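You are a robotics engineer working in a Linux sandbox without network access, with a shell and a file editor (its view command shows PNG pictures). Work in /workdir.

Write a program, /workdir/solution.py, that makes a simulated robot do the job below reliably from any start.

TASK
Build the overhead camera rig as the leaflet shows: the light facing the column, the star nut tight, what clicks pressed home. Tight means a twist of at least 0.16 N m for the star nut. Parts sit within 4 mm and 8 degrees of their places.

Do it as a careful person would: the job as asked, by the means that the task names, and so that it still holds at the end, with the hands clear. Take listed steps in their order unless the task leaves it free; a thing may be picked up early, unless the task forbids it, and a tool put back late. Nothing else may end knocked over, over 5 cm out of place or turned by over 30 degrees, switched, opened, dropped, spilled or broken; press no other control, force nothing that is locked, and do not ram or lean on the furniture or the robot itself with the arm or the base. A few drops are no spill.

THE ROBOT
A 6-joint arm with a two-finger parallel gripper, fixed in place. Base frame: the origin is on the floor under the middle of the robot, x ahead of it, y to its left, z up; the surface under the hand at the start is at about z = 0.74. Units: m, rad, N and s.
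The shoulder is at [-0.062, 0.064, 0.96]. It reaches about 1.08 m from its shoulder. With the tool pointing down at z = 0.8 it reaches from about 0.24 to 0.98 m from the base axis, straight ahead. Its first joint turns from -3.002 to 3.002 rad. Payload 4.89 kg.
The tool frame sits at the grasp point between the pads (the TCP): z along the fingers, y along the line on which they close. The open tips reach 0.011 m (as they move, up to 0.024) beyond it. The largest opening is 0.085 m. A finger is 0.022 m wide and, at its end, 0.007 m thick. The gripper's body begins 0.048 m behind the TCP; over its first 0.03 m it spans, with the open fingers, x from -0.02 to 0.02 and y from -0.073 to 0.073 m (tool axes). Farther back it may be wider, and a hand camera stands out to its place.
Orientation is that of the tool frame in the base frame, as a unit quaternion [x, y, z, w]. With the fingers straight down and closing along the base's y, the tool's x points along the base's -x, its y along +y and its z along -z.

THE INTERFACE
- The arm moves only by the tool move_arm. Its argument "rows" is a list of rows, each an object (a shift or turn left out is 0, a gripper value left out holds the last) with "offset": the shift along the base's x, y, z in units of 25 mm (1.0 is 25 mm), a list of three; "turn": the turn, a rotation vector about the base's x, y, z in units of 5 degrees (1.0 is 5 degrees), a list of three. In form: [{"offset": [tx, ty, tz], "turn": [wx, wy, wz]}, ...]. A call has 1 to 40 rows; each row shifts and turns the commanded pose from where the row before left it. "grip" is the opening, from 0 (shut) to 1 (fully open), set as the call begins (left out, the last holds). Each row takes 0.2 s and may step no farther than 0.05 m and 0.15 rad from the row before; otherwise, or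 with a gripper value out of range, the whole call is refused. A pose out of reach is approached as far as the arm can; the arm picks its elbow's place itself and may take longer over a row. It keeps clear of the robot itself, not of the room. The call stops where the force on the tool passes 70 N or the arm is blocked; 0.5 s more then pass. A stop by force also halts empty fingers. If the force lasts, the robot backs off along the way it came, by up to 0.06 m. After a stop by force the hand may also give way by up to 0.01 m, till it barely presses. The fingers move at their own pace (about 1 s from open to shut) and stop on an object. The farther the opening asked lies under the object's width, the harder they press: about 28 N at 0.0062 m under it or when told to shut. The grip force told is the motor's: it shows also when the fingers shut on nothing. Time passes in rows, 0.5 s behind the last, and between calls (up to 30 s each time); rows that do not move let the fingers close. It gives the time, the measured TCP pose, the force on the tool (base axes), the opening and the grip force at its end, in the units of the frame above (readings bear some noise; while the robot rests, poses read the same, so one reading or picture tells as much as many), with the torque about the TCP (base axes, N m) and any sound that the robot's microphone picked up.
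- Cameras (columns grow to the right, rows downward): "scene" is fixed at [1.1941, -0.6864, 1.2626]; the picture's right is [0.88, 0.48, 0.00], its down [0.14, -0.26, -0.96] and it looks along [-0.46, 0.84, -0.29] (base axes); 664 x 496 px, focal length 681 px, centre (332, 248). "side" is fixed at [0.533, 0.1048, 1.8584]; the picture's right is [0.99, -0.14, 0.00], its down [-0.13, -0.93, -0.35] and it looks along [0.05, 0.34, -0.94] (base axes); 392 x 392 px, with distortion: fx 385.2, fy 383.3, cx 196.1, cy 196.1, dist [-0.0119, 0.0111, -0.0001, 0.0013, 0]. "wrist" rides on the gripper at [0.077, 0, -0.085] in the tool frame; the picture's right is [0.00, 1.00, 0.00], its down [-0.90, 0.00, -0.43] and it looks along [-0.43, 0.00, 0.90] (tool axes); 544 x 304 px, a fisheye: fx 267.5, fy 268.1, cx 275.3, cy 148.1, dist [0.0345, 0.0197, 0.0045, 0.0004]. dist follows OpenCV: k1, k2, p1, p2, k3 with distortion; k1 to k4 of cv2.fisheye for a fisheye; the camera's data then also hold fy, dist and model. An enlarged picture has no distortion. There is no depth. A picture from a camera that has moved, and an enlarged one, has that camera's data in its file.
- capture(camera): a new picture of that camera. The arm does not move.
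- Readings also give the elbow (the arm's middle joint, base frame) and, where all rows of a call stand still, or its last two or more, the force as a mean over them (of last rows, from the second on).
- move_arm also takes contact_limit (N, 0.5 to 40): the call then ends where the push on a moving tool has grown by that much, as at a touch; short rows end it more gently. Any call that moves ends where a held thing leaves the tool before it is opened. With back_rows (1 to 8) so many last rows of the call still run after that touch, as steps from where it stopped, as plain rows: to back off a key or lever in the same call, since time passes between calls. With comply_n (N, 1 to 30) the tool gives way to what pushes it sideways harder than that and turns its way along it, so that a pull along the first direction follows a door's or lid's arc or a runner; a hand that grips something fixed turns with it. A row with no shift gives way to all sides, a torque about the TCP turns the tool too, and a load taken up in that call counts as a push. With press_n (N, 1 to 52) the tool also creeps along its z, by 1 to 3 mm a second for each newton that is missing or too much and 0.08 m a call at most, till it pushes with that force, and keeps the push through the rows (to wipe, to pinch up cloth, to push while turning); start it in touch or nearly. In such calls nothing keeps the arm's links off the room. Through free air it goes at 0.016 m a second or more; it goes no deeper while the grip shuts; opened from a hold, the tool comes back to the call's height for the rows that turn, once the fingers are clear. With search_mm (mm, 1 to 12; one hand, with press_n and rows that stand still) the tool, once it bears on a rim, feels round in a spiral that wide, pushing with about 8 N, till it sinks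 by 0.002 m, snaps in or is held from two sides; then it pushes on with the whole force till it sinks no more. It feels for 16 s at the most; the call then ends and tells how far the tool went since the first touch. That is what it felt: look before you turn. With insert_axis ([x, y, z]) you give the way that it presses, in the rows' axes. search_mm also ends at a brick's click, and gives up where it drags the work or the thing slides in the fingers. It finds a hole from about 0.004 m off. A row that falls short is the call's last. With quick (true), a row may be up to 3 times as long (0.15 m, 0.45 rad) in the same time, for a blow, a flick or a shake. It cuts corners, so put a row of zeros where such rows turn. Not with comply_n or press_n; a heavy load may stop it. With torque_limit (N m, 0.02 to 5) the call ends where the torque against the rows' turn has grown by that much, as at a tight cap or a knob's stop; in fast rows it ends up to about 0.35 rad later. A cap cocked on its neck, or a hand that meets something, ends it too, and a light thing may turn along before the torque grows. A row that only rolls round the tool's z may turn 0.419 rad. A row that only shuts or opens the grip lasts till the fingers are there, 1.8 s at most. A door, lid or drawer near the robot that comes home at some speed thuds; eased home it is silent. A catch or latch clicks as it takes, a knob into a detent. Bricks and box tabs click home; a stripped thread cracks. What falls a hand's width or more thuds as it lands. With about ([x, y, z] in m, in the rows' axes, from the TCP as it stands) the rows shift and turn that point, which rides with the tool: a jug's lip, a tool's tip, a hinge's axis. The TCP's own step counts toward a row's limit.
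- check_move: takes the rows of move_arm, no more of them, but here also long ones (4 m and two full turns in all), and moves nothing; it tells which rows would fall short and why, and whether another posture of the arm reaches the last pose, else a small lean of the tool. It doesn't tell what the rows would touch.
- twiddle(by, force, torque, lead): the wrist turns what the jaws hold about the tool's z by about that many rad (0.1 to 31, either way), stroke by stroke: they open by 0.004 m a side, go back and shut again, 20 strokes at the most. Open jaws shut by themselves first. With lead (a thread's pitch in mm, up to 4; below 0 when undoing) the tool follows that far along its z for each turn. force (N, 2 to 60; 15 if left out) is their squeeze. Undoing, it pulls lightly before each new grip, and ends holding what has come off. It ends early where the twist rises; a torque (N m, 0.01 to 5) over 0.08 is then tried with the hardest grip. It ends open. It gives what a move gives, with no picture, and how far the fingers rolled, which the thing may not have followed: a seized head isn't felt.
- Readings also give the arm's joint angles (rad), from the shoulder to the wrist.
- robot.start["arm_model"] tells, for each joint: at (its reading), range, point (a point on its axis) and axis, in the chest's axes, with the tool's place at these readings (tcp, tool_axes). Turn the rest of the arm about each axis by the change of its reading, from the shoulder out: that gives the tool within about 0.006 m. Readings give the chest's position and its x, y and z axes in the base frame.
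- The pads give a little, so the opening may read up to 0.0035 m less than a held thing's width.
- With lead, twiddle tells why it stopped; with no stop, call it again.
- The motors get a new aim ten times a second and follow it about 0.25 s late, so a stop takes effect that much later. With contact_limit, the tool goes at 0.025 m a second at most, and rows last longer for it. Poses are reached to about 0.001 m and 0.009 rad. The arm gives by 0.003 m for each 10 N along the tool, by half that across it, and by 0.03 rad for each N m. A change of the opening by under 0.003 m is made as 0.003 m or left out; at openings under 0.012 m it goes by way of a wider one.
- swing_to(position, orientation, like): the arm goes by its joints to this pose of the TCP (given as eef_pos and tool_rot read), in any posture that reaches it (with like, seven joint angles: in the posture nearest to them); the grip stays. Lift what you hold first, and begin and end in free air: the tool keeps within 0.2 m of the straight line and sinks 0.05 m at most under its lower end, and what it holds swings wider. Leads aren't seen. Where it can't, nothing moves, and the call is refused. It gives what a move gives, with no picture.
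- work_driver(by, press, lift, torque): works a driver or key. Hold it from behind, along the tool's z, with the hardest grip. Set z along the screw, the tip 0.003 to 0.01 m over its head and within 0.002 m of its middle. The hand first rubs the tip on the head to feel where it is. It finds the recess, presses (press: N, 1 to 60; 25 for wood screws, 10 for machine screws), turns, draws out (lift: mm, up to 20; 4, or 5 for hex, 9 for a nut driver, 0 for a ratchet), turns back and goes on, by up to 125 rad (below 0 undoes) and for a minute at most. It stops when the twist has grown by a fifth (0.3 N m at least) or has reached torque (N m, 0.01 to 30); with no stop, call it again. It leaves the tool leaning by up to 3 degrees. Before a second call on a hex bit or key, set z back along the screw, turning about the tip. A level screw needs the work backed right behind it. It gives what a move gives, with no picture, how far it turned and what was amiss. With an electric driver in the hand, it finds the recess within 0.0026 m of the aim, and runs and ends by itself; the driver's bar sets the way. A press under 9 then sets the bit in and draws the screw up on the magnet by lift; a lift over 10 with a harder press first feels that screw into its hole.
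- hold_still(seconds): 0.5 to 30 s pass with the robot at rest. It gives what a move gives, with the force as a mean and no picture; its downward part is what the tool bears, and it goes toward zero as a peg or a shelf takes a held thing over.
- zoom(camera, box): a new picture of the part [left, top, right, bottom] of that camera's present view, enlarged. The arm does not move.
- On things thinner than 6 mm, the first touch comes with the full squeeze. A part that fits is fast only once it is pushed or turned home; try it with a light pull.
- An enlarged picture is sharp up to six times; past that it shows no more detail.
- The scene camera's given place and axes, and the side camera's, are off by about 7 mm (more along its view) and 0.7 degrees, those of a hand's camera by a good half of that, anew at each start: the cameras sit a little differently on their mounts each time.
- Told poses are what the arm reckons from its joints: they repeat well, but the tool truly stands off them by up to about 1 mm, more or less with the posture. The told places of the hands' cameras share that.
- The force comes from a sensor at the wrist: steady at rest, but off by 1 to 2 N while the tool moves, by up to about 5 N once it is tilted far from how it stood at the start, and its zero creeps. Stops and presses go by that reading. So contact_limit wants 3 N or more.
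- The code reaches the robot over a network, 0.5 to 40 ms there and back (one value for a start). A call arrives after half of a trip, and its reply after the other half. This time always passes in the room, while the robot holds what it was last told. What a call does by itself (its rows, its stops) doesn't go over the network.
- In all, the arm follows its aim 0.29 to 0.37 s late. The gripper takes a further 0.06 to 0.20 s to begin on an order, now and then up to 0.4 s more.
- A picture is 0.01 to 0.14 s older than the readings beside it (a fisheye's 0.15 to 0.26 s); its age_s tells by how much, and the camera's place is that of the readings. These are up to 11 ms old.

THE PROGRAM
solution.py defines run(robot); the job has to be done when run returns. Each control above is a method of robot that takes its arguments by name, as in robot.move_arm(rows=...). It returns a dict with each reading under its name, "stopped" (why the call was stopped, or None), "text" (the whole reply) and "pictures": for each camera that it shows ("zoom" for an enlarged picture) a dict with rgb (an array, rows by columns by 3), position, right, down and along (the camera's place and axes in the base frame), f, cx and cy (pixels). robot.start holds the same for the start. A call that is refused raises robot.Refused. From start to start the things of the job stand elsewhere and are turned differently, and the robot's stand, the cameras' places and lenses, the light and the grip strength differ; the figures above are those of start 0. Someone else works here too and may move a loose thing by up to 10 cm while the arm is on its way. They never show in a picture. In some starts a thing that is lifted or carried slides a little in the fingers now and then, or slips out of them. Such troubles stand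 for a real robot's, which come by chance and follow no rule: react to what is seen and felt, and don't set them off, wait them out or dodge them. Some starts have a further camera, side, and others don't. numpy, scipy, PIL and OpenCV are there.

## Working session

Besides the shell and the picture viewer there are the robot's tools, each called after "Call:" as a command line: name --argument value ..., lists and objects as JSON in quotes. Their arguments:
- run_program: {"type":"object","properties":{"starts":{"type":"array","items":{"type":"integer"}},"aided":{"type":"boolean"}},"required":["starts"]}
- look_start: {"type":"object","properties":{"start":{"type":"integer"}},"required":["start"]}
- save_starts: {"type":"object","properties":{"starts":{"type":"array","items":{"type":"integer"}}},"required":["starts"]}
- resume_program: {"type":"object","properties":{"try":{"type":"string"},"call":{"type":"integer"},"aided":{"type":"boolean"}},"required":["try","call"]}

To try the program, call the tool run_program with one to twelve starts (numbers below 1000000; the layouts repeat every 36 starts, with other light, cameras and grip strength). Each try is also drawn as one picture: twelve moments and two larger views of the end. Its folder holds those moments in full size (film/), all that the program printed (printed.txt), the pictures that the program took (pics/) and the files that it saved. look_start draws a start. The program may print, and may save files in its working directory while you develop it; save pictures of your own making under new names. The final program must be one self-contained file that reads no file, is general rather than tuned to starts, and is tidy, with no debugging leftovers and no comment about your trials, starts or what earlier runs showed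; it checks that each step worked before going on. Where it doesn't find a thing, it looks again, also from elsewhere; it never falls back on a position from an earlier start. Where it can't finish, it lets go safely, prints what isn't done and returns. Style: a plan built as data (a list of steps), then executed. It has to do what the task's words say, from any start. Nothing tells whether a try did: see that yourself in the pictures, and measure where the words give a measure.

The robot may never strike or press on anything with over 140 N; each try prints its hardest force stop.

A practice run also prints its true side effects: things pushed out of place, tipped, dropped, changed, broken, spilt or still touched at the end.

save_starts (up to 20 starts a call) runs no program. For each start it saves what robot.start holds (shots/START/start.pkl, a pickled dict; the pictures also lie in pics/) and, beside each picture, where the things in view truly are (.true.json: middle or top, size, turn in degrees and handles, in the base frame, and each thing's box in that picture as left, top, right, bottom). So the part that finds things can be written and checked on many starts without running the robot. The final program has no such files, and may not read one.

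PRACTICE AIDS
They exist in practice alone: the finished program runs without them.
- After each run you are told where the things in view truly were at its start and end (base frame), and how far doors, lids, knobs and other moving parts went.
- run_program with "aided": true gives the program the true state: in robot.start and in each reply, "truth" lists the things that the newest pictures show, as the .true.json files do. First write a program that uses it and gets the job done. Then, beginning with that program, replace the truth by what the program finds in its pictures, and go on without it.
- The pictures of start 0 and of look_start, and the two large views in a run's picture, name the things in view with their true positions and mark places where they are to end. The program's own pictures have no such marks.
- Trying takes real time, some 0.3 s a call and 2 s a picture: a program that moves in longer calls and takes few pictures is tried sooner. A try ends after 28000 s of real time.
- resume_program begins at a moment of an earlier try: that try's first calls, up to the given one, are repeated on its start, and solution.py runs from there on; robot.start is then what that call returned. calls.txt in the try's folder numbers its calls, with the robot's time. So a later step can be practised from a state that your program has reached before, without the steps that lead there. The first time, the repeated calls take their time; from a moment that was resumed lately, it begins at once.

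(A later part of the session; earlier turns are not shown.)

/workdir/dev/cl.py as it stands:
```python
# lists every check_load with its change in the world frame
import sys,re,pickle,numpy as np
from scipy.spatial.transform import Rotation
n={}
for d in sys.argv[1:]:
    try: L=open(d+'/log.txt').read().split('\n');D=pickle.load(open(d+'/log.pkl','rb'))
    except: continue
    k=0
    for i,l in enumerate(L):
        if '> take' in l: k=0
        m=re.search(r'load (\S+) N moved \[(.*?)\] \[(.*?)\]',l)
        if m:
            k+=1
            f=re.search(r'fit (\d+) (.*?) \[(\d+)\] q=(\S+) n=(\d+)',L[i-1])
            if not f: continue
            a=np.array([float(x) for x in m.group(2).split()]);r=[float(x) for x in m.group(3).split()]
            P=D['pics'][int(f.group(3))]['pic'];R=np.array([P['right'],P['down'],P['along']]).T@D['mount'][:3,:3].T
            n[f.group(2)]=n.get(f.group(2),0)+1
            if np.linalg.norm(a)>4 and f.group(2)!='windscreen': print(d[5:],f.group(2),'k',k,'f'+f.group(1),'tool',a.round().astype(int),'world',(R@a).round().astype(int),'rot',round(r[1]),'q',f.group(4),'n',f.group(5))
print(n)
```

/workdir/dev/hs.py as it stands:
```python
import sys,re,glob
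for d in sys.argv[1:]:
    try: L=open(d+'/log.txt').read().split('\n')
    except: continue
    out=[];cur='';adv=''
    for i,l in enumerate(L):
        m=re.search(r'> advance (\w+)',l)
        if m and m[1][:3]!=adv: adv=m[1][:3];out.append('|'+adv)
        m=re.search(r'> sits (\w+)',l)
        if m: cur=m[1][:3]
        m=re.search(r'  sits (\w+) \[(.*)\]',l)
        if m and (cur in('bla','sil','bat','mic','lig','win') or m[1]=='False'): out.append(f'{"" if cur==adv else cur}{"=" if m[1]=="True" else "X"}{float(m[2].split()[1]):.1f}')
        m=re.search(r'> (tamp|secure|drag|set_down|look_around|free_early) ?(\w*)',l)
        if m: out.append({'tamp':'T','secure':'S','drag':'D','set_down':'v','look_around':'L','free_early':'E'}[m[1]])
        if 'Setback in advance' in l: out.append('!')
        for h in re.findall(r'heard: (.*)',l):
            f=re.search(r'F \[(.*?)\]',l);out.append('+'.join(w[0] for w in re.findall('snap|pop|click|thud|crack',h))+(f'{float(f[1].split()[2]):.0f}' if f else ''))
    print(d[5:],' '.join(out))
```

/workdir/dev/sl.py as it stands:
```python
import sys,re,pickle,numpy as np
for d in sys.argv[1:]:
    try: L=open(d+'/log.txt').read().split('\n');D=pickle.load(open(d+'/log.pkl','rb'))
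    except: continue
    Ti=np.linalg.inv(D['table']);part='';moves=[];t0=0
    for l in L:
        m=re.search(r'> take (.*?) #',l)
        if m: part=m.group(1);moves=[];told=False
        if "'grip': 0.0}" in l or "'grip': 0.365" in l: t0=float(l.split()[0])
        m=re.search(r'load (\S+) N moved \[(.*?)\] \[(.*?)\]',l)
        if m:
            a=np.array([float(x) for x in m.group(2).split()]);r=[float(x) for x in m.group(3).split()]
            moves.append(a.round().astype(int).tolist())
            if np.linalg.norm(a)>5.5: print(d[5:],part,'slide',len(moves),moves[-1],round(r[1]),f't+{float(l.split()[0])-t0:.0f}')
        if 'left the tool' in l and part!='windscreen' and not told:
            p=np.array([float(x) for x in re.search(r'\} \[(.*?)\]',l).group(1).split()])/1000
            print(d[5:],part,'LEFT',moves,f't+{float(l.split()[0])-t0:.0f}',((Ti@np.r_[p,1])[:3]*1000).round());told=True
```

```bash
cd /workdir; python3 dev/hs.py runs/048_*; python3 dev/cl.py runs/048_*; python3 dev/sl.py runs/048_* | grep LEFT
```

```text
048_start74 |bla ! s21 =0.7 |sil s16 =0.5 |boo ! L |sta v p0 s0 p0 s0 p0 S s17 p0 S s13 |cou ! L L |cam |bat s20 =0.6 |mic s18 =0.9 |win T s4 =0.1 |lig v s10 =1.0 bat=1.0 win=-0.1
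048_start75 |bla s17 =1.2 |sil s17 =0.7 |boo |sta v p0 s0 p0 S T s18 |cou |cam v |bat s+p18 s2 =0.3 |mic s21 =1.1 |win T s1 =-0.2 |lig s13 =0.4 bat=0.4 win=-0.3
048_start76 |bla s14 =1.4 |sil s16 =0.5 |boo |sta p-0 s-0 p1 S s17 |cou |cam |bat s28 =0.6 |mic s18 =0.5 |win T s5 =0.3 |lig s8 =1.4 bat=0.5 win=-1.0
048_start77 |bla s16 =0.3 |sil s17 =0.1 |boo |sta v p0 s0 p-0 S s19 |cou |cam |bat s13 =0.4 |mic s20 =0.8 |win T s-1 =-0.0 |lig v v s17 =0.8 bat=0.3 win=0.8
048_start78 |bla s15 =0.9 |sil s16 =0.2 |boo |sta p0 S s17 p0 S s13 |cou |cam |bat s19 =0.5 |mic v s12 =0.9 |win T s4 =0.2 |lig s12 =0.6 bat=1.1 win=-0.6
048_start79 |bla s20 =1.2 |sil s20 =0.1 |boo |sta v p1 s1 p0 S s17 |cou |cam v |bat s18 =0.6 |mic s16 =0.6 |win ! v T s8 =-0.0 |lig v s15 =-0.1 bat=0.2 win=-0.4
048_start80 |bla E v E v =2.6 T s16 =0.9 |sil s17 =0.6 |boo |sta p0 s0 p0 s-0 p0 S s11 |cou |cam |bat =1.8 T s23 =0.6 |mic s16 =0.6 |win T s5 =0.1 |lig v s14 =0.8 bat=0.5 win=-0.1
048_start81 |bla s16 =0.9 |sil s20 =0.0 |boo |sta v L p-1 s-0 p-0 S s12 |cou |cam |bat s16 =0.3 |mic s16 =1.0 |win T s5 =-0.1 |lig s6 =0.7 bat=0.1 win=0.1
048_start74 black column k 1 f16 tool [ 1 -1  9] world [ 1  0 -9] rot -1 q 0.65 n 113
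048_start74 light k 2 f173 tool [-3  1  6] world [-2  4 -4] rot -1 q 0.72 n 126
{'black column': 17, 'silver column': 16, 'boom': 16, 'star nut': 28, 'counterweight': 17, 'camera': 20, 'battery': 18, 'microphone': 18, 'windscreen': 71, 'light': 27}
048_start74 boom LEFT [] t+2 [-407. -159.   61.]
048_start74 counterweight LEFT [[0, -1, 1]] t+7 [-310.  -76.  151.]
```

View /workdir/runs/048_start74/film.png

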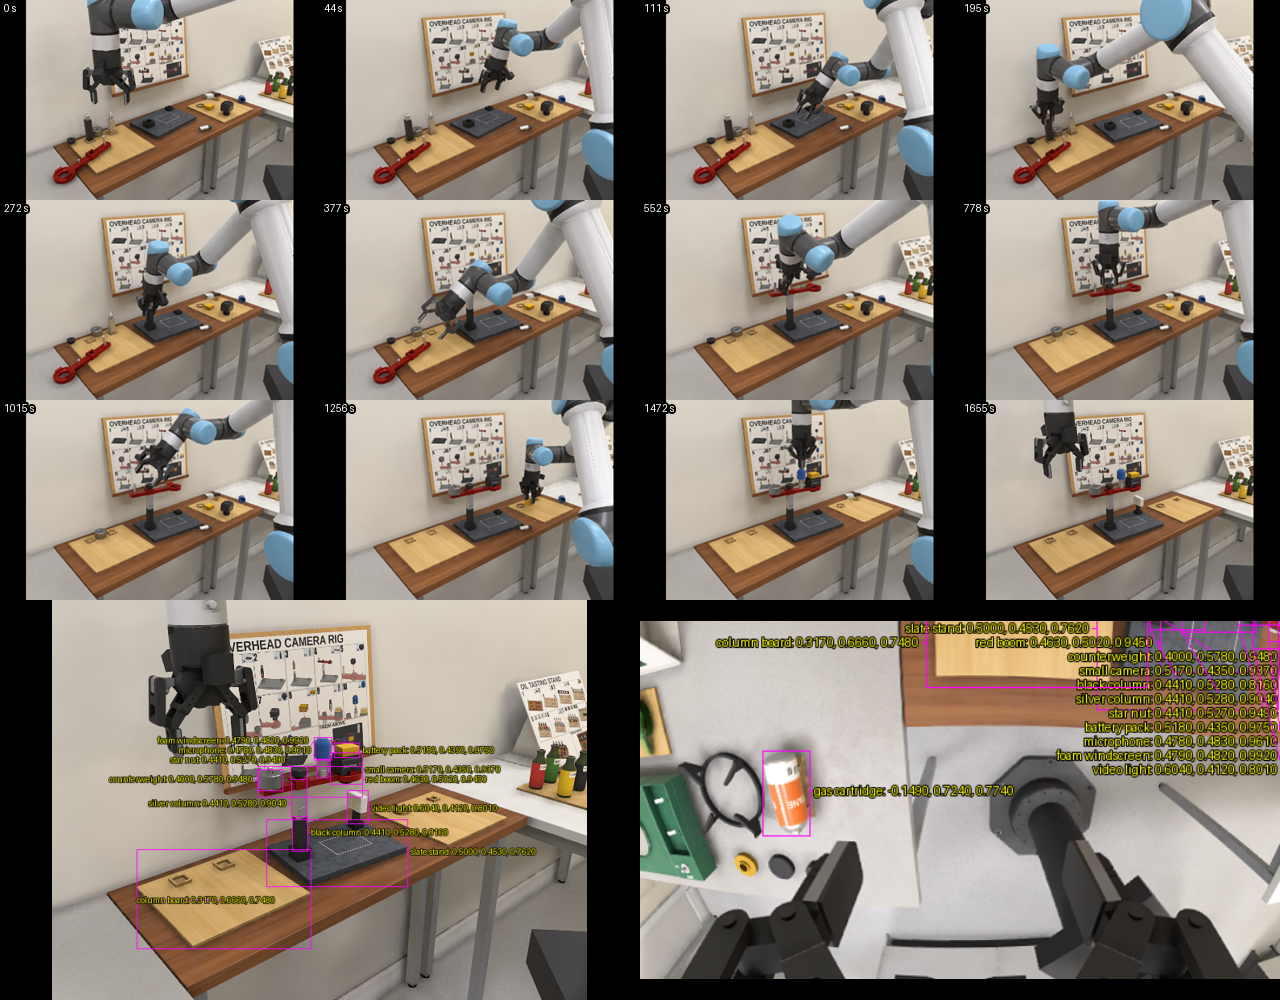

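Call:
run_program --starts '[20,21,22,23,24,25]'

```text
start 20: the program ran to its end; ended at 1223 s after 649 calls; force stops 0; side effects: none; picture: runs/049_start20/film.png
truly, at the start (base frame, m): slate stand middle [0.638, 0.498, 0.762], turned -36.0 degrees; red boom middle [0.227, 0.666, 0.775], turned -19.0 degrees; counterweight middle [0.432, 0.859, 0.754], turned -72.0 degrees; small camera middle [0.788, 0.331, 0.779], turned 61.0 degrees; black column middle [0.397, 0.784, 0.806], turned -43.0 degrees; silver column middle [0.47, 0.716, 0.798], turned -43.0 degrees; star nut middle [0.473, 0.449, 0.75], turned 44.0 degrees; battery pack middle [0.981, 0.17, 0.751], turned 61.0 degrees; microphone middle [0.724, 0.185, 0.759], turned 115.0 degrees; foam windscreen middle [0.771, 0.251, 0.768], turned -20.0 degrees; video light middle [0.866, 0.254, 0.758], turned -85.0 degrees; leaflet middle [0.735, 0.573, 1.05], turned -45.0 degrees; column board middle [0.379, 0.692, 0.748], turned -43.0 degrees
truly, at the end (base frame, m): slate stand middle [0.625, 0.455, 0.762], turned -53.0 degrees; red boom middle [0.589, 0.504, 0.945], turned -53.0 degrees; counterweight middle [0.53, 0.583, 0.948], turned -94.0 degrees; small camera middle [0.64, 0.436, 0.937], turned 127.0 degrees; black column middle [0.568, 0.532, 0.816], turned -53.0 degrees; silver column middle [0.569, 0.532, 0.904], turned -53.0 degrees; star nut middle [0.569, 0.532, 0.949], turned -167.0 degrees; battery pack middle [0.641, 0.435, 0.974], turned 127.0 degrees; microphone middle [0.603, 0.485, 0.961], turned -158.0 degrees; foam windscreen middle [0.604, 0.484, 0.992], turned 5.0 degrees; video light middle [0.726, 0.412, 0.801], turned -53.0 degrees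; camera board middle [0.82, 0.238, 0.748], turned -45.0 degrees; lemon oil bottle middle [0.98, -0.128, 0.806], turned -45.0 degrees; chilli oil bottle middle [1.04, -0.068, 0.806], turned -45.0 degrees; dome nut middle [0.92, -0.188, 0.758], turned -45.0 degrees
cpu 137

start 21: the program ran to its end; ended at 1821 s after 1031 calls; force stops 0; side effects: none; picture: runs/049_start21/film.png
truly, at the start (base frame, m): slate stand middle [0.644, 0.455, 0.762], turned 55.0 degrees; red boom middle [0.312, 0.748, 0.772], turned 42.0 degrees; counterweight middle [0.566, 0.641, 0.762], turned -146.0 degrees; small camera middle [0.768, 0.207, 0.779], turned -82.0 degrees; black column middle [0.461, 0.762, 0.806], turned -46.0 degrees; silver column middle [0.531, 0.69, 0.798], turned -46.0 degrees; star nut middle [0.528, 0.739, 0.758], turned -165.0 degrees; battery pack middle [0.856, 0.247, 0.759], turned -119.0 degrees; microphone middle [0.934, 0.225, 0.759], turned -69.0 degrees; foam windscreen middle [0.982, 0.315, 0.76], turned 46.0 degrees; video light middle [0.745, 0.131, 0.752], turned -135.0 degrees; column board middle [0.439, 0.67, 0.748], turned -46.0 degrees; leaflet middle [0.734, 0.574, 1.05], turned -45.0 degrees
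truly, at the end (base frame, m): slate stand middle [0.645, 0.423, 0.762], turned 63.0 degrees; red boom middle [0.616, 0.37, 0.945], turned 64.0 degrees; counterweight middle [0.573, 0.28, 0.948], turned -127.0 degrees; small camera middle [0.653, 0.447, 0.937], turned -115.0 degrees; black column middle [0.601, 0.339, 0.816], turned -116.0 degrees; silver column middle [0.601, 0.339, 0.904], turned -116.0 degrees; star nut middle [0.601, 0.339, 0.949], turned -109.0 degrees; battery pack middle [0.654, 0.447, 0.975], turned -115.0 degrees; microphone middle [0.626, 0.391, 0.961], turned -51.0 degrees; foam windscreen middle [0.627, 0.392, 0.992], turned -124.0 degrees; video light middle [0.64, 0.533, 0.801], turned 63.0 degrees; leaflet middle [0.734, 0.574, 1.05], turned -45.0 degrees; column board middle [0.439, 0.67, 0.748], turned -46.0 degrees
setback: the hand was stopped: stopped in row 6: the held thing left the tool; the commanded pose is now the measured one
setback: the windscreen did not find its way in
setback: the windscreen did not find its way in
setback: the windscreen did not find its way in
cpu 196

start 22: the program ran to its end; ended at 1723 s after 926 calls; force stops 0; side effects: none; picture: runs/049_start22/film.png
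truly, at the start (base frame, m): slate stand middle [0.605, 0.473, 0.762], turned -137.0 degrees; red boom middle [0.253, 0.683, 0.775], turned -18.0 degrees; counterweight middle [0.48, 0.627, 0.762], turned -146.0 degrees; small camera middle [0.75, 0.27, 0.779], turned -6.0 degrees; black column middle [0.419, 0.766, 0.806], turned -45.0 degrees; silver column middle [0.489, 0.695, 0.798], turned -45.0 degrees; star nut middle [0.501, 0.786, 0.75], turned 102.0 degrees; battery pack middle [0.778, 0.445, 0.751], turned 28.0 degrees; microphone middle [0.954, 0.195, 0.759], turned 148.0 degrees; foam windscreen middle [0.864, 0.287, 0.768], turned -142.0 degrees; video light middle [0.993, 0.305, 0.753], turned 42.0 degrees; leaflet middle [0.735, 0.573, 1.05], turned -45.0 degrees; column board middle [0.397, 0.674, 0.748], turned -45.0 degrees
truly, at the end (base frame, m): slate stand middle [0.556, 0.451, 0.762], turned -130.0 degrees; red boom middle [0.596, 0.497, 0.945], turned -129.0 degrees; counterweight middle [0.658, 0.574, 0.948], turned 125.0 degrees; small camera middle [0.542, 0.431, 0.937], turned 51.0 degrees; black column middle [0.617, 0.524, 0.816], turned -39.0 degrees; silver column middle [0.617, 0.524, 0.904], turned -39.0 degrees; star nut middle [0.617, 0.523, 0.949], turned 120.0 degrees; battery pack middle [0.541, 0.43, 0.974], turned 51.0 degrees; microphone middle [0.581, 0.478, 0.961], turned -39.0 degrees; foam windscreen middle [0.58, 0.478, 0.992], turned -115.0 degrees; video light middle [0.993, 0.305, 0.753], turned 42.0 degrees; camera board middle [0.848, 0.244, 0.748], turned -48.0 degrees; leaflet middle [0.735, 0.573, 1.05], turned -45.0 degrees
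setback: there is no way to take the light
setback: there is no way to take the light
setback: there is no way to take the light
setback: there is no way to take the light
setback: there is no way to take the light
setback: there is no way to take the light
setback: there is no way to take the light
setback: there is no way to take the light
setback: there is no way to take the light
setback: there is no way to take the light
setback: there is no way to take the light
not done: light
cpu 207

start 23: the program ran to its end; ended at 1651 s after 895 calls; force stops 0; side effects: none; picture: runs/049_start23/film.png
truly, at the start (base frame, m): slate stand middle [0.687, 0.415, 0.762], turned -45.0 degrees; red boom middle [0.274, 0.636, 0.775], turned 127.0 degrees; counterweight middle [0.449, 0.773, 0.754], turned -60.0 degrees; small camera middle [0.489, 0.37, 0.771], turned 10.0 degrees; black column middle [0.406, 0.688, 0.806], turned -42.0 degrees; silver column middle [0.48, 0.621, 0.798], turned -42.0 degrees; star nut middle [0.496, 0.512, 0.751], turned 147.0 degrees; battery pack middle [0.956, 0.22, 0.759], turned -82.0 degrees; microphone middle [0.625, 0.25, 0.751], turned 34.0 degrees; foam windscreen middle [1.021, 0.181, 0.76], turned 8.0 degrees; video light middle [0.973, 0.12, 0.755], turned -67.0 degrees; leaflet middle [0.735, 0.503, 1.05], turned -45.0 degrees
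truly, at the end (base frame, m): slate stand middle [0.653, 0.394, 0.762], turned -57.0 degrees; red boom middle [0.62, 0.445, 0.945], turned -57.0 degrees; counterweight middle [0.566, 0.528, 0.948], turned -88.0 degrees; small camera middle [0.667, 0.374, 0.937], turned -57.0 degrees; black column middle [0.601, 0.474, 0.816], turned -57.0 degrees; silver column middle [0.601, 0.474, 0.904], turned -57.0 degrees; star nut middle [0.601, 0.474, 0.949], turned 133.0 degrees; battery pack middle [0.667, 0.373, 0.974], turned -57.0 degrees; microphone middle [0.633, 0.425, 0.961], turned -133.0 degrees; foam windscreen middle [0.634, 0.424, 0.992], turned 47.0 degrees; video light middle [0.751, 0.345, 0.801], turned -58.0 degrees; camera board middle [0.835, 0.174, 0.748], turned -45.0 degrees; lemon oil bottle middle [0.98, -0.199, 0.806], turned -45.0 degrees; chilli oil bottle middle [1.04, -0.139, 0.806], turned -45.0 degrees; dome nut middle [0.92, -0.259, 0.758], turned -45.0 degrees
setback: the hand was stopped: stopped in row 6: the held thing left the tool; the commanded pose is now the measured one
setback: the light has left the fingers
cpu 173

start 24: the program ran to its end; ended at 1275 s after 682 calls; force stops 0; side effects: none; picture: runs/049_start24/film.png
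truly, at the start (base frame, m): slate stand middle [0.778, -0.068, 0.762], turned 91.0 degrees; red boom middle [0.618, 0.234, 0.775], turned -86.0 degrees; counterweight middle [0.761, 0.113, 0.761], turned -36.0 degrees; small camera middle [0.845, -0.489, 0.762], turned 122.0 degrees; black column middle [0.774, 0.296, 0.806], turned -86.0 degrees; silver column middle [0.781, 0.196, 0.798], turned -86.0 degrees; star nut middle [0.874, 0.252, 0.75], turned -20.0 degrees; battery pack middle [0.713, -0.37, 0.759], turned 138.0 degrees; microphone middle [0.783, -0.399, 0.759], turned 175.0 degrees; foam windscreen middle [0.867, -0.393, 0.76], turned -105.0 degrees; video light middle [0.663, -0.264, 0.758], turned 86.0 degrees; leaflet middle [0.875, -0.064, 1.05], turned -90.0 degrees; camera board middle [0.698, -0.368, 0.748], turned -92.0 degrees
truly, at the end (base frame, m): slate stand middle [0.778, -0.068, 0.762], turned 91.0 degrees; red boom middle [0.779, -0.129, 0.945], turned 92.0 degrees; counterweight middle [0.783, -0.228, 0.948], turned -34.0 degrees; small camera middle [0.776, -0.043, 0.937], turned 92.0 degrees; black column middle [0.781, -0.163, 0.816], turned -178.0 degrees; silver column middle [0.781, -0.163, 0.904], turned -88.0 degrees; star nut middle [0.781, -0.163, 0.949], turned -23.0 degrees; battery pack middle [0.776, -0.042, 0.974], turned 92.0 degrees; microphone middle [0.779, -0.105, 0.961], turned -166.0 degrees; foam windscreen middle [0.778, -0.104, 0.992], turned -59.0 degrees; video light middle [0.721, 0.026, 0.801], turned 91.0 degrees; leaflet middle [0.875, -0.064, 1.05], turned -90.0 degrees; camera board middle [0.698, -0.368, 0.748], turned -92.0 degrees
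cpu 127

start 25: the program ran to its end; ended at 1537 s after 797 calls; force stops 0; side effects: none; picture: runs/049_start25/film.png
truly, at the start (base frame, m): slate stand middle [0.463, 0.532, 0.762], turned -135.0 degrees; red boom middle [0.189, 0.721, 0.775], turned -25.0 degrees; counterweight middle [0.344, 0.721, 0.762], turned 45.0 degrees; small camera middle [0.756, 0.268, 0.779], turned 70.0 degrees; black column middle [0.333, 0.83, 0.806], turned -43.0 degrees; silver column middle [0.406, 0.762, 0.798], turned -43.0 degrees; star nut middle [0.428, 0.69, 0.758], turned 153.0 degrees; battery pack middle [0.705, 0.192, 0.759], turned -40.0 degrees; microphone middle [0.536, 0.388, 0.751], turned -162.0 degrees; foam windscreen middle [0.617, 0.312, 0.768], turned 113.0 degrees; video light middle [0.856, 0.363, 0.754], turned 36.0 degrees; leaflet middle [0.628, 0.609, 1.05], turned -45.0 degrees
truly, at the end (base frame, m): slate stand middle [0.435, 0.505, 0.762], turned -135.0 degrees; red boom middle [0.478, 0.548, 0.945], turned -134.0 degrees; counterweight middle [0.547, 0.619, 0.948], turned 88.0 degrees; small camera middle [0.419, 0.487, 0.937], turned 45.0 degrees; black column middle [0.502, 0.572, 0.816], turned -134.0 degrees; silver column middle [0.502, 0.572, 0.904], turned -44.0 degrees; star nut middle [0.502, 0.572, 0.949], turned 115.0 degrees; battery pack middle [0.418, 0.486, 0.974], turned 45.0 degrees; microphone middle [0.462, 0.531, 0.961], turned -26.0 degrees; foam windscreen middle [0.461, 0.53, 0.992], turned 147.0 degrees; video light middle [0.408, 0.399, 0.801], turned -135.0 degrees; leaflet middle [0.628, 0.609, 1.05], turned -45.0 degrees
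setback: the light has left the fingers
cpu 164
```

```bash
cd /workdir; python3 dev/hs.py runs/049_*; grep -n "transfer light\|shift\|drag\|free_early\|= state\|Setback in adv" runs/049_start22/log.txt | cut -c1-200 | head -60; ls runs/049_start22/film
```

```text
049_start20 |bla s15 =1.4 |sil s17 =0.5 |boo |sta p-0 s-0 p-0 S s18 |cou |cam |bat s23 =0.8 |mic s16 =1.4 |win T s4 =0.1 |lig v s16 =1.0 bat=-0.2 win=0.2
049_start21 |bla s15 =0.6 |sil s17 =0.5 |boo |sta v p1 s1 p1 S s22 p2 s17 |cou |cam |bat s18 =0.6 |mic ! L s16 =1.0 |win ! v ! v ! v L T s5 =-0.2 |lig v s16 =0.8 bat=0.2 win=0.6
049_start22 |bla E D s15 =1.3 |sil E D s16 =-0.8 |boo E D |sta E D v E D p0 s0 p-0 S s26 p-4 s18 p-3 T s14 p2 s14 |cou E D |cam E D |bat E D p15 s18 s3 =0.7 |mic E D s22 =0.9 |win E D T s9 =0.6 |lig D ! D ! D ! L D ! D ! D ! L D ! D ! D ! L D ! D !
049_start23 |bla v s21 =0.8 |sil s20 =0.1 |boo |sta v p-0 s0 p-0 S s17 p-3 s18 |cou |cam |bat ! L p10 s15 =1.5 S T s+p25 s31 =0.7 |mic s15 =0.6 |win T s9 =0.6 |lig ! L v s13 =0.8 bat=0.4 win=0.1
049_start24 |bla s16 =1.1 |sil s16 =0.5 |boo |sta v p-0 s-0 p-0 S s12 |cou |cam v |bat p11 s+s14 =0.5 |mic s17 =0.8 |win T s4 =0.5 |lig s16 =0.8 bat=0.3 win=0.1
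049_start25 |bla E D E D E D s17 =0.9 |sil s22 =0.3 |boo |sta v p0 s0 p1 S s18 |cou |cam |bat s19 =0.1 |mic s16 =1.4 |win T s9 =0.2 |lig ! L v s11 =0.3 bat=0.5 win=0.8
1:   0.0 = state 0 call 0
12:  63.5 = state 1 call 37
18: 104.9    shift [ -19.61 -161.15] -92.0 -> [ -41.57 -217.25] -86.0 []
42: 158.2    transfer light inf w 0.02 z [ 0.  0. -1.] at [ 0.    0.   86.87] stop None
43: 158.2 > free_early light #63
45: 158.2 > drag light #63
87: 235.2 = state 2 call 106
93: 243.5    transfer light inf w 0.02 z [ 0.  0. -1.] at [ 0.    0.   86.87] stop None
94: 243.5 > free_early light #112
96: 243.5 > drag light #112
140: 315.0 = state 3 call 156
146: 323.1    transfer light inf w 0.02 z [ 0.  0. -1.] at [ 0.    0.   86.87] stop None
147: 323.1 > free_early light #162
149: 323.1 > drag light #162
188: 384.2 = state 4 call 199
194: 393.1    transfer light inf w 0.02 z [ 0.  0. -1.] at [ 0.    0.   86.87] stop None
195: 393.1 > free_early light #205
197: 393.1 > drag light #205
220: 447.6 = state 5 call 234
227: 461.7    transfer light inf w 0.02 z [ 0.  0. -1.] at [ 0.    0.   86.87] stop None
228: 461.7 > free_early light #243
230: 461.7 > drag light #243
426: 814.3 = state 6 call 426
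432: 826.0    transfer light inf w 0.02 z [ 0.  0. -1.] at [ 0.    0.   86.87] stop None
433: 826.0 > free_early light #433
435: 826.0 > drag light #433
471: 888.4 = state 7 call 471
477: 896.6    transfer light inf w 0.02 z [ 0.  0. -1.] at [ 0.    0.   86.87] stop None
478: 896.6 > free_early light #477
480: 896.6 > drag light #477
520: 958.9 = state 8 call 519
527: 967.1    transfer light inf w 0.02 z [ 0.  0. -1.] at [ 0.    0.   86.87] stop None
528: 967.1 > free_early light #525
530: 967.1 > drag light #525
576:1042.6 = state 9 call 572
582:1053.6    transfer light inf w 0.02 z [ 0.  0. -1.] at [ 0.    0.   86.87] stop None
583:1053.6 > free_early light #579
585:1053.6 > drag light #579
627:1120.1 = state 10 call 621
634:1130.1    transfer light inf w 0.02 z [ 0.  0. -1.] at [ 0.    0.   86.87] stop None
635:1130.1 > free_early light #628
637:1130.1 > drag light #628
688:1210.7 = state 11 call 685
698:1246.1    transfer light inf w 0.02 z [ 0.  0. -1.] at [ 0.    0.   86.87] stop None
700:1246.1 > drag light #702
701:1246.1 ! Setback in advance there is no way to take the light
702:1246.1 = state 12 call 702
712:1277.0    transfer light inf w 0.02 z [ 0.  0. -1.] at [ 0.    0.   86.87] stop None
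714:1277.0 > drag light #717
715:1277.0 ! Setback in advance there is no way to take the light
716:1277.0 = state 13 call 717
726:1304.1    transfer light inf w 0.02 z [ 0.  0. -1.] at [ 0.    0.   86.87] stop None
728:1304.1 > drag light #731
729:1304.1 ! Setback in advance there is no way to take the light
730:1304.1 = state 14 call 731
737:1348.7 = state 15 call 754
747:1392.7    transfer light inf w 0.02 z [ 0.  0. -1.] at [ 0.    0.   86.87] stop None
749:1392.7 > drag light #771
750:1392.7 ! Setback in advance there is no way to take the light
751:1392.7 = state 16 call 771
00_0s.png
01_47s.png
02_134s.png
03_201s.png
04_277s.png
05_383s.png
06_604s.png
07_837s.png
08_1091s.png
09_1276s.png
10_1491s.png
11_1723s.png
```

View /workdir/runs/049_start22/film.png

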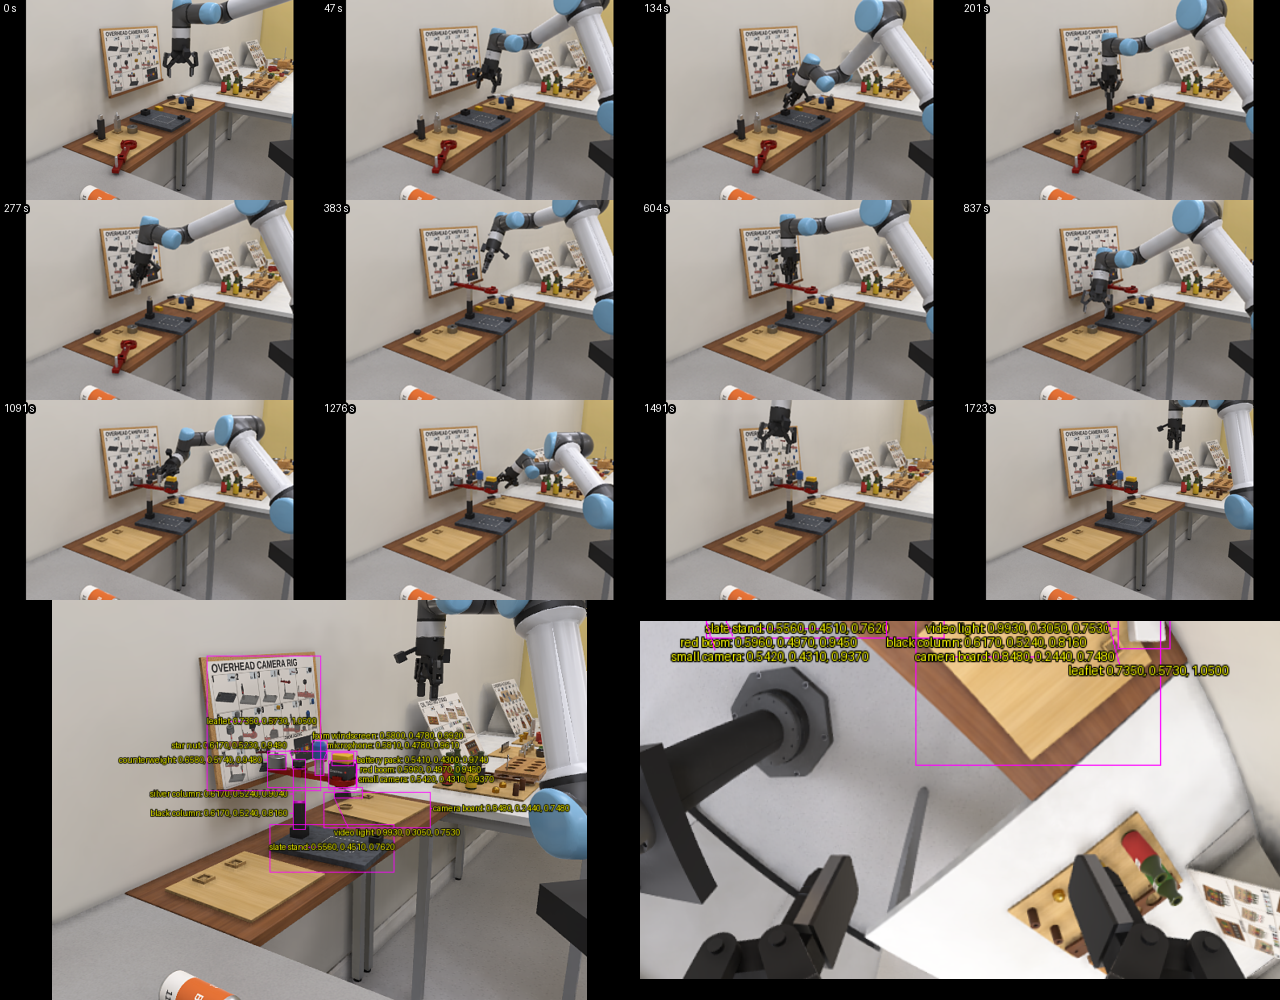

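```bash
cd /workdir; sed -n 688,701p runs/049_start22/log.txt | cut -c1-220; cat dev/d_parts.py
```

```text
1210.7 = state 11 call 685
1210.7 > advance light #685
1210.7 > measure_seat light #685
1229.2   fit 121 stand [111, 112] q=0.47 n=290 moved [-0. -0. -0.] [ 0. -0.  0.] at [557.4  451.48 761.69] tilt 0.3
1229.2    follow stand True [ 0.3   0.47 -0.15]
1229.2    measure_seat True
1229.2 > locate light #694
1246.1   fit 122 light [113, 114] q=0.85 n=384 moved [-0.42 -1.27 -0.4 ] [ 1.25 -1.15  0.1 ] at [994.75 304.88 753.07] tilt 85.0
1246.1   fit 123 light [113, 114] q=0.81 n=382 moved [-0.28 -0.2   0.21] [0.02 0.14 0.06] at [994.5  304.71 753.26] tilt 85.0
1246.1    light vote -0.77
1246.1    transfer light inf w 0.02 z [ 0.  0. -1.] at [ 0.    0.   86.87] stop None
1246.1 > clear_for light #702
1246.1 > drag light #702
1246.1 ! Setback in advance there is no way to take the light
# ---------------------------------------------------------------- the parts

COLOURS = BLACK, SLATE, METAL, WHITE, RED, BLUE, YELLOW, PINE, TEAK = range(1, 10)
UPRIGHT, INVERTED = np.eye(3), spin(X, np.pi)
ON_FRONT, ON_BACK, ON_SIDE = spin(Y, -np.pi / 2), spin(Y, np.pi / 2), spin(X, np.pi / 2)


def sphere_points(count):
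    z = 1 - (2 * np.arange(count) + 1) / count
    turn = np.arange(count) * np.pi * (3 - np.sqrt(5))
    return np.c_[np.sqrt(1 - z * z) * np.cos(turn), np.sqrt(1 - z * z) * np.sin(turn), z]


def spread(weights, count):
    """Indices of `count` items, picked evenly by weight."""
    total = np.cumsum(weights)
    return np.searchsorted(total, (np.arange(count) + 0.5) / count * total[-1])


class Part:
    """A thing's shape in its own frame, z up as assembled.

    turns: how many equal turns about z leave it the same; rests: the ways it can lie;
    holds: (middle in mm, closing axis, width in mm) of the places where the pads may take it, the best first;
    spares: more of them, good enough to move it but not to seat it;
    reversible: it looks the same either way up; squashed: for a soft part, its shape with the pads pressing along x.
    """
    DIRECTIONS = sphere_points(400)
    SKETCH_EDGES, SKETCH_SKIN = 48, 24

    def __init__(self, name, pieces, turns=1, rests=(UPRIGHT,), holds=(), spares=(), spacing=1.5,
                 reversible=False, squashed=None):
        self.name, self.turns, self.rests, self.holds, self.spares = name, turns, rests, holds, spares
        self.reversible, self.squashed = reversible, squashed
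        self.symmetries = pose(spin(Z, np.arange(turns) * 2 * np.pi / turns))
        bodies = [piece for piece in pieces if piece.colour]
        self.solids = sum((piece.solid for piece in bodies), Solids())
        self.core = sum((piece.core for piece in bodies), Solids())
        self.corners = np.concatenate([piece.rings.reshape(-1, 3) for piece in bodies])
        self.centre = (self.corners.min(axis=0) + self.corners.max(axis=0)) / 2
        self.radius = np.linalg.norm(self.corners - self.centre, axis=1).max()
        self._sample_edges(np.concatenate([piece.edges for piece in pieces]), spacing * MM)
        self._sample_skin(bodies, sum((piece.gap for piece in pieces), Solids()))
        self.hull = np.concatenate([self.skin[::6], self.corners[::1 + len(self.corners) // 100]])
        self.sketched = np.zeros(len(self.DIRECTIONS), bool)
        self.sketch_points = np.zeros((len(self.DIRECTIONS), 2 * self.SKETCH_EDGES + self.SKETCH_SKIN, 3), np.float32)
        self.sketch_colours = np.zeros((len(self.DIRECTIONS), self.SKETCH_SKIN), int)

    def _sample_edges(self, edges, spacing):
        lengths = np.linalg.norm(edges[:, 1] - edges[:, 0], axis=1)
        total = np.cumsum(lengths)
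        along = np.arange(spacing / 2, total[-1], spacing)
        which = np.searchsorted(total, along)
        start, end, self.left, self.right, self.lift, self.bright = edges[which].transpose(1, 0, 2)
        self.tangents = unit(end - start)
        self.points = end - self.tangents * (total[which] - along)[:, None]
        self.creased = ((self.left * self.right).sum(axis=1) < 0.87) | self.bright.any(axis=1)

    def _sample_skin(self, bodies, gaps):
        meshes = [piece.triangles() for piece in bodies]
        colours = np.repeat([piece.colour for piece in bodies], [len(mesh) for mesh in meshes])
        mesh = np.concatenate(meshes)
        areas = np.cross(mesh[:, 1] - mesh[:, 0], mesh[:, 2] - mesh[:, 0])
        which = spread(np.linalg.norm(areas, axis=1), 600)
        points = np.einsum('ni,nij->nj', np.random.default_rng(0).dirichlet([1, 1, 1], len(which)), mesh[which])
        normals = unit(areas[which])
        bare = (self.core.distance(points + normals * MM) > 0) & (gaps.distance(points) > 0)
        self.skin, self.normals, self.colours = points[bare], normals[bare], colours[which][bare]

    def seen_edges(self, eye):
        """Indices of the edge points that show from the eye, and which of them lie on the outline."""
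        sight = eye - self.points
        left, right = (sight * self.left).sum(axis=1) > 0, (sight * self.right).sum(axis=1) > 0
        seen = np.flatnonzero((left != right) | (left & self.creased))
        seen = seen[~self.core.hide(self.points[seen] + self.lift[seen] / 2, eye)]
        return seen, (left != right)[seen] | self.bright[seen].any(axis=1)

    def seen_skin(self, eye):
        """Indices of the surface points that show from the eye, and how squarely they face it."""
        facing = (unit(eye - self.skin) * self.normals).sum(axis=1)
        seen = np.flatnonzero(facing > 0.05)
        seen = seen[~self.core.hide(self.skin[seen] + self.normals[seen] * MM, eye)]
        return seen, facing[seen]

    def sketches(self, eyes):
        """For each eye: edge points, the same moved along their edges, surface points; and the latter's colours."""
        nearest = (unit(eyes - self.centre) @ self.DIRECTIONS.T).argmax(axis=1)
        for k in np.unique(nearest[~self.sketched[nearest]]):
            eye = self.centre + self.DIRECTIONS[k] * max(0.35, 2 * self.radius)
            seen, outline = self.seen_edges(eye)
            length = np.linalg.norm(np.cross(self.tangents[seen], self.DIRECTIONS[k]), axis=1)
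            edges = seen[spread(length * np.where(outline, 1, 0.4), self.SKETCH_EDGES)]
            seen, facing = self.seen_skin(eye)
            skin = seen[spread(facing, self.SKETCH_SKIN)]
            self.sketch_points[k] = np.r_[self.points[edges], self.points[edges] + self.tangents[edges] * MM, self.skin[skin]]
            self.sketch_colours[k], self.sketched[k] = self.colours[skin], True
        return self.sketch_points[nearest], self.sketch_colours[nearest]

    def laid(self, rot, foot):
        """Poses with these rotations whose middle is over `foot` and whose lowest point is level with it."""
        at = foot - rot @ self.centre
        at[..., 2] = foot[..., 2] - (rot[..., 2, :] @ self.hull.T).min(axis=-1)
        return pose(rot, at)

    def middle(self, T):
        return carry(T, self.centre[None])[..., 0, :]

    def upended(self, T):
        return T @ pose(INVERTED, self.centre - INVERTED @ self.centre)

    def righted(self, T, noted):
        """For a part that looks the same either way up, the pose in which it lies the way it was noted, or else upright."""
        return self.upended(T) if self.reversible and T[:3, 2] @ (2 * noted[:3, 2] + Z) < 0 else T

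    def aligned(self, T, other):
        """Of the poses in which the part looks as at T, the one turned most like the other pose."""
        if self.turns == ROUND:
            return pose(frame(T[:3, 2], other[:3, 0]), T[:3, 3])
        equals = T @ self.symmetries
        return equals[(equals[:, :3, 0] @ other[:3, 0]).argmax()]

    def differ(self, A, B):
        """How far two poses are apart in place and in turn, the part's symmetry allowed for."""
        turn = Rotation.from_matrix(A[:3, :3].T @ B[:3, :3] @ self.symmetries[:, :3, :3]).magnitude().min()
        return np.linalg.norm(self.middle(A) - self.middle(B)), angle_between(A[:3, 2], B[:3, 2]) if self.turns == ROUND else turn


def socket(colour, outline, hole, bottom, top, bevel, at):
    return [Piece(colour, outline, straight(bottom, top, 0, 0.5), at), Mouth(hole, top, bevel, at)]


def foam(outline):
    return [Piece(BLUE, outline, straight(0, 21.1)), Piece(BLUE, outline, [(0, 21.7), (0, 31), (7.3, 40)]),
            Mouth(disc(16.6), 0, 2, way=-1)]


ROUND, TABLE_HEIGHT, FRONT_EDGE = 24, 0.74, -0.32
TABLE = Part('table', [Piece(TEAK, oblong(970, 340), straight(-2, 0), (0, -150))], spacing=6)
COLUMN_BOARD = Part('column board', [Piece(PINE, oblong(250, 240), straight(0, 8, 0, 0.5))]
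                    + socket(PINE, oblong(35, 35), oblong(25, 25), 8, 16, 0, (-50, 80))
                    + socket(PINE, oblong(35, 35), oblong(25, 25), 8, 16, 0, (50, 80)), spacing=3)
CAMERA_BOARD = Part('camera board', [Piece(PINE, oblong(240, 240), straight(0, 8, 0, 0.5))]
                    + socket(PINE, disc(44), disc(34), 8, 16, 0, (-63, 79))
                    + socket(PINE, oblong(27, 27), oblong(17, 17), 8, 16, 0, (66, 79)), spacing=3)
STAND = Part('stand', [Piece(SLATE, oblong(260, 180), straight(0, 18, 0.6, 0.6)),
                       Line(oblong(95.5, 71.5), [(-0.85, 18), (0.85, 18)], (25, 0))]
             + socket(BLACK, oblong(36.8, 36.8), oblong(22.7, 22.7), 18, 44, 2, (-95, 0))
             + socket(BLACK, oblong(28.8, 28.8), oblong(14.7, 14.7), 18, 34, 2, (95, 55)),
             holds=[(at, axis, width) for at, width in (((-95, 0, 35), 36.8), ((95, 55, 29), 28.8)) for axis in (X, Y)],
             spacing=2)
BLACK_COLUMN = Part('black column', [Piece(BLACK, oblong(22, 22), straight(0, 95)),
                                     Piece(METAL, oblong(15, 15), straight(95, 116, 0, 2))],
                    4, (UPRIGHT, ON_SIDE), [(76 * Z, X, 22), (58 * Z, X, 22)])
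SILVER_COLUMN = Part('silver column', [Piece(METAL, oblong(22, 22), straight(0, 65)), Mouth(oblong(15.7, 15.7), 0, 2, way=-1),
                                       Piece(METAL, oblong(15, 15), straight(65, 85, 0, 2)),
                                       Piece(METAL, disc(5.7), straight(85, 100, 0, 1))],
                     4, (UPRIGHT, ON_SIDE), [(48 * Z, X, 22), (34 * Z, X, 22)])
BOOM = Part('boom', [Piece(RED, oblong(32, 32), straight(0, 19.6)), Mouth(oblong(15.8, 15.8), 20),
                     Piece(RED, oblong(70, 24), straight(0, 13.6), (-51, 0)),
                     Piece(RED, oblong(72, 24), straight(0, 13.6), (52, 0)),
                     Piece(METAL, disc(10), straight(14, 54, 0, 1.2), (-66, 0)),
                     Piece(METAL, disc(8), straight(14, 27, 0, 1.2), (57, 0)),
                     Piece(RED, disc(68), straight(0, 13.6), (120, 0)), Mouth(disc(32.4), 14, 2.5, (120, 0)),
                     Piece(RED, oblong(24, 4), straight(14, 22), (120, 25)),
                     Piece(RED, oblong(24, 4), straight(14, 22), (120, -25))],
            1, (UPRIGHT, ON_SIDE, ON_SIDE.T, INVERTED), [(10 * Z, Y, 32), ((33, 0, 7), Y, 24)],
            [((-66, 0, 40), X, 10)] + [((57, 0, 22), axis, 8) for axis in (X, unit(X + Y), unit(X - Y), Y)], spacing=2)
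NUT = Part('star nut', [Piece(BLACK, disc(34, lobe=1.15), straight(7.4, 20, 0, 1.5)), Piece(BLACK, disc(18), straight(0, 7.4)),
                        Mouth(disc(6.3), 20), Mouth(disc(6), 0, 1, way=-1)],
           6, (UPRIGHT, INVERTED, spin(X, 0.8)), [(14 * Z, Y, 33), (10 * Z, Z, 20)], [(14 * Z, X, 34)], spacing=1)
WEIGHT = Part('counterweight', [Piece(METAL, disc(48), straight(0, 28, 1, 1)), Mouth(disc(10.6), 28, 2),
                                Mouth(disc(10.6), 0, 2, way=-1)],
              ROUND, (UPRIGHT, ON_SIDE), [(15 * Z, X, 47.5), (14 * Z, Z, 28)], reversible=True)
CAMERA = Part('camera', [Piece(BLACK, oblong(53.7, 43.7, 2.7), rounded(24.5, 58.5, 2.7)),
                         Piece(BLACK, disc(31.7), straight(0, 24.5, 1.5))]
              + [Piece(BLACK, rail(44, 15.4, 20, degrees), straight(58.5, 63.5, 0, 2)) for degrees in (0, 180)]
              + [Piece(BLACK, rail(24, 21.4, 25, degrees), straight(58.5, 63.5, 0, 2)) for degrees in (90, 270)],
              2, (UPRIGHT, ON_SIDE, ON_FRONT, INVERTED), [(43 * Z, X, 54), (45 * Z, Y, 44), (31.5 * Z, Z, 60)])
BATTERY = Part('battery', [Piece(YELLOW, oblong(42, 30), straight(0, 22, 0, 1))],
               2, (UPRIGHT, ON_SIDE, ON_FRONT), [(14 * Z, Y, 30), (14 * Z, X, 42), (11 * Z, Z, 22)], spacing=1, reversible=True)
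MICROPHONE = Part('microphone', [Piece(METAL, disc(22), straight(0, 40, 0.6, 0.6)),
                                 Piece(BLACK, disc(16), straight(40, 60, 0, 2)),
                                 Mouth(disc(8.3), 0, 2, way=-1), Line(disc(22), [(0, 14.4), (0, 15.2)])],
                  ROUND, (ON_SIDE, UPRIGHT, INVERTED), [(27 * Z, X, 22), (20 * Z, X, 22), (30 * Z, Z, 60)], spacing=1)
WINDSCREEN = Part('windscreen', foam(disc(36)), ROUND, (UPRIGHT, ON_SIDE, INVERTED), [(19 * Z, X, 36)], [(20 * Z, Z, 40)],
                  squashed=Part('windscreen', foam(oval(32.4, 36))))
LIGHT = Part('light', [Piece(WHITE, oblong(20, 56, 3), rounded(45, 85, 3)), Piece(BLACK, oblong(14, 14), straight(0, 45))],
             1, (ON_FRONT, UPRIGHT, ON_SIDE, INVERTED, ON_BACK),
             [(65 * Z, X, 20), (65 * Z, Y, 56), (31 * Z, Y, 14), (31 * Z, X, 14)])
BOARDS = [COLUMN_BOARD, CAMERA_BOARD]
LOOSE = [BOOM, WINDSCREEN, BATTERY, LIGHT, CAMERA, BLACK_COLUMN, WEIGHT, MICROPHONE, NUT, SILVER_COLUMN]
```

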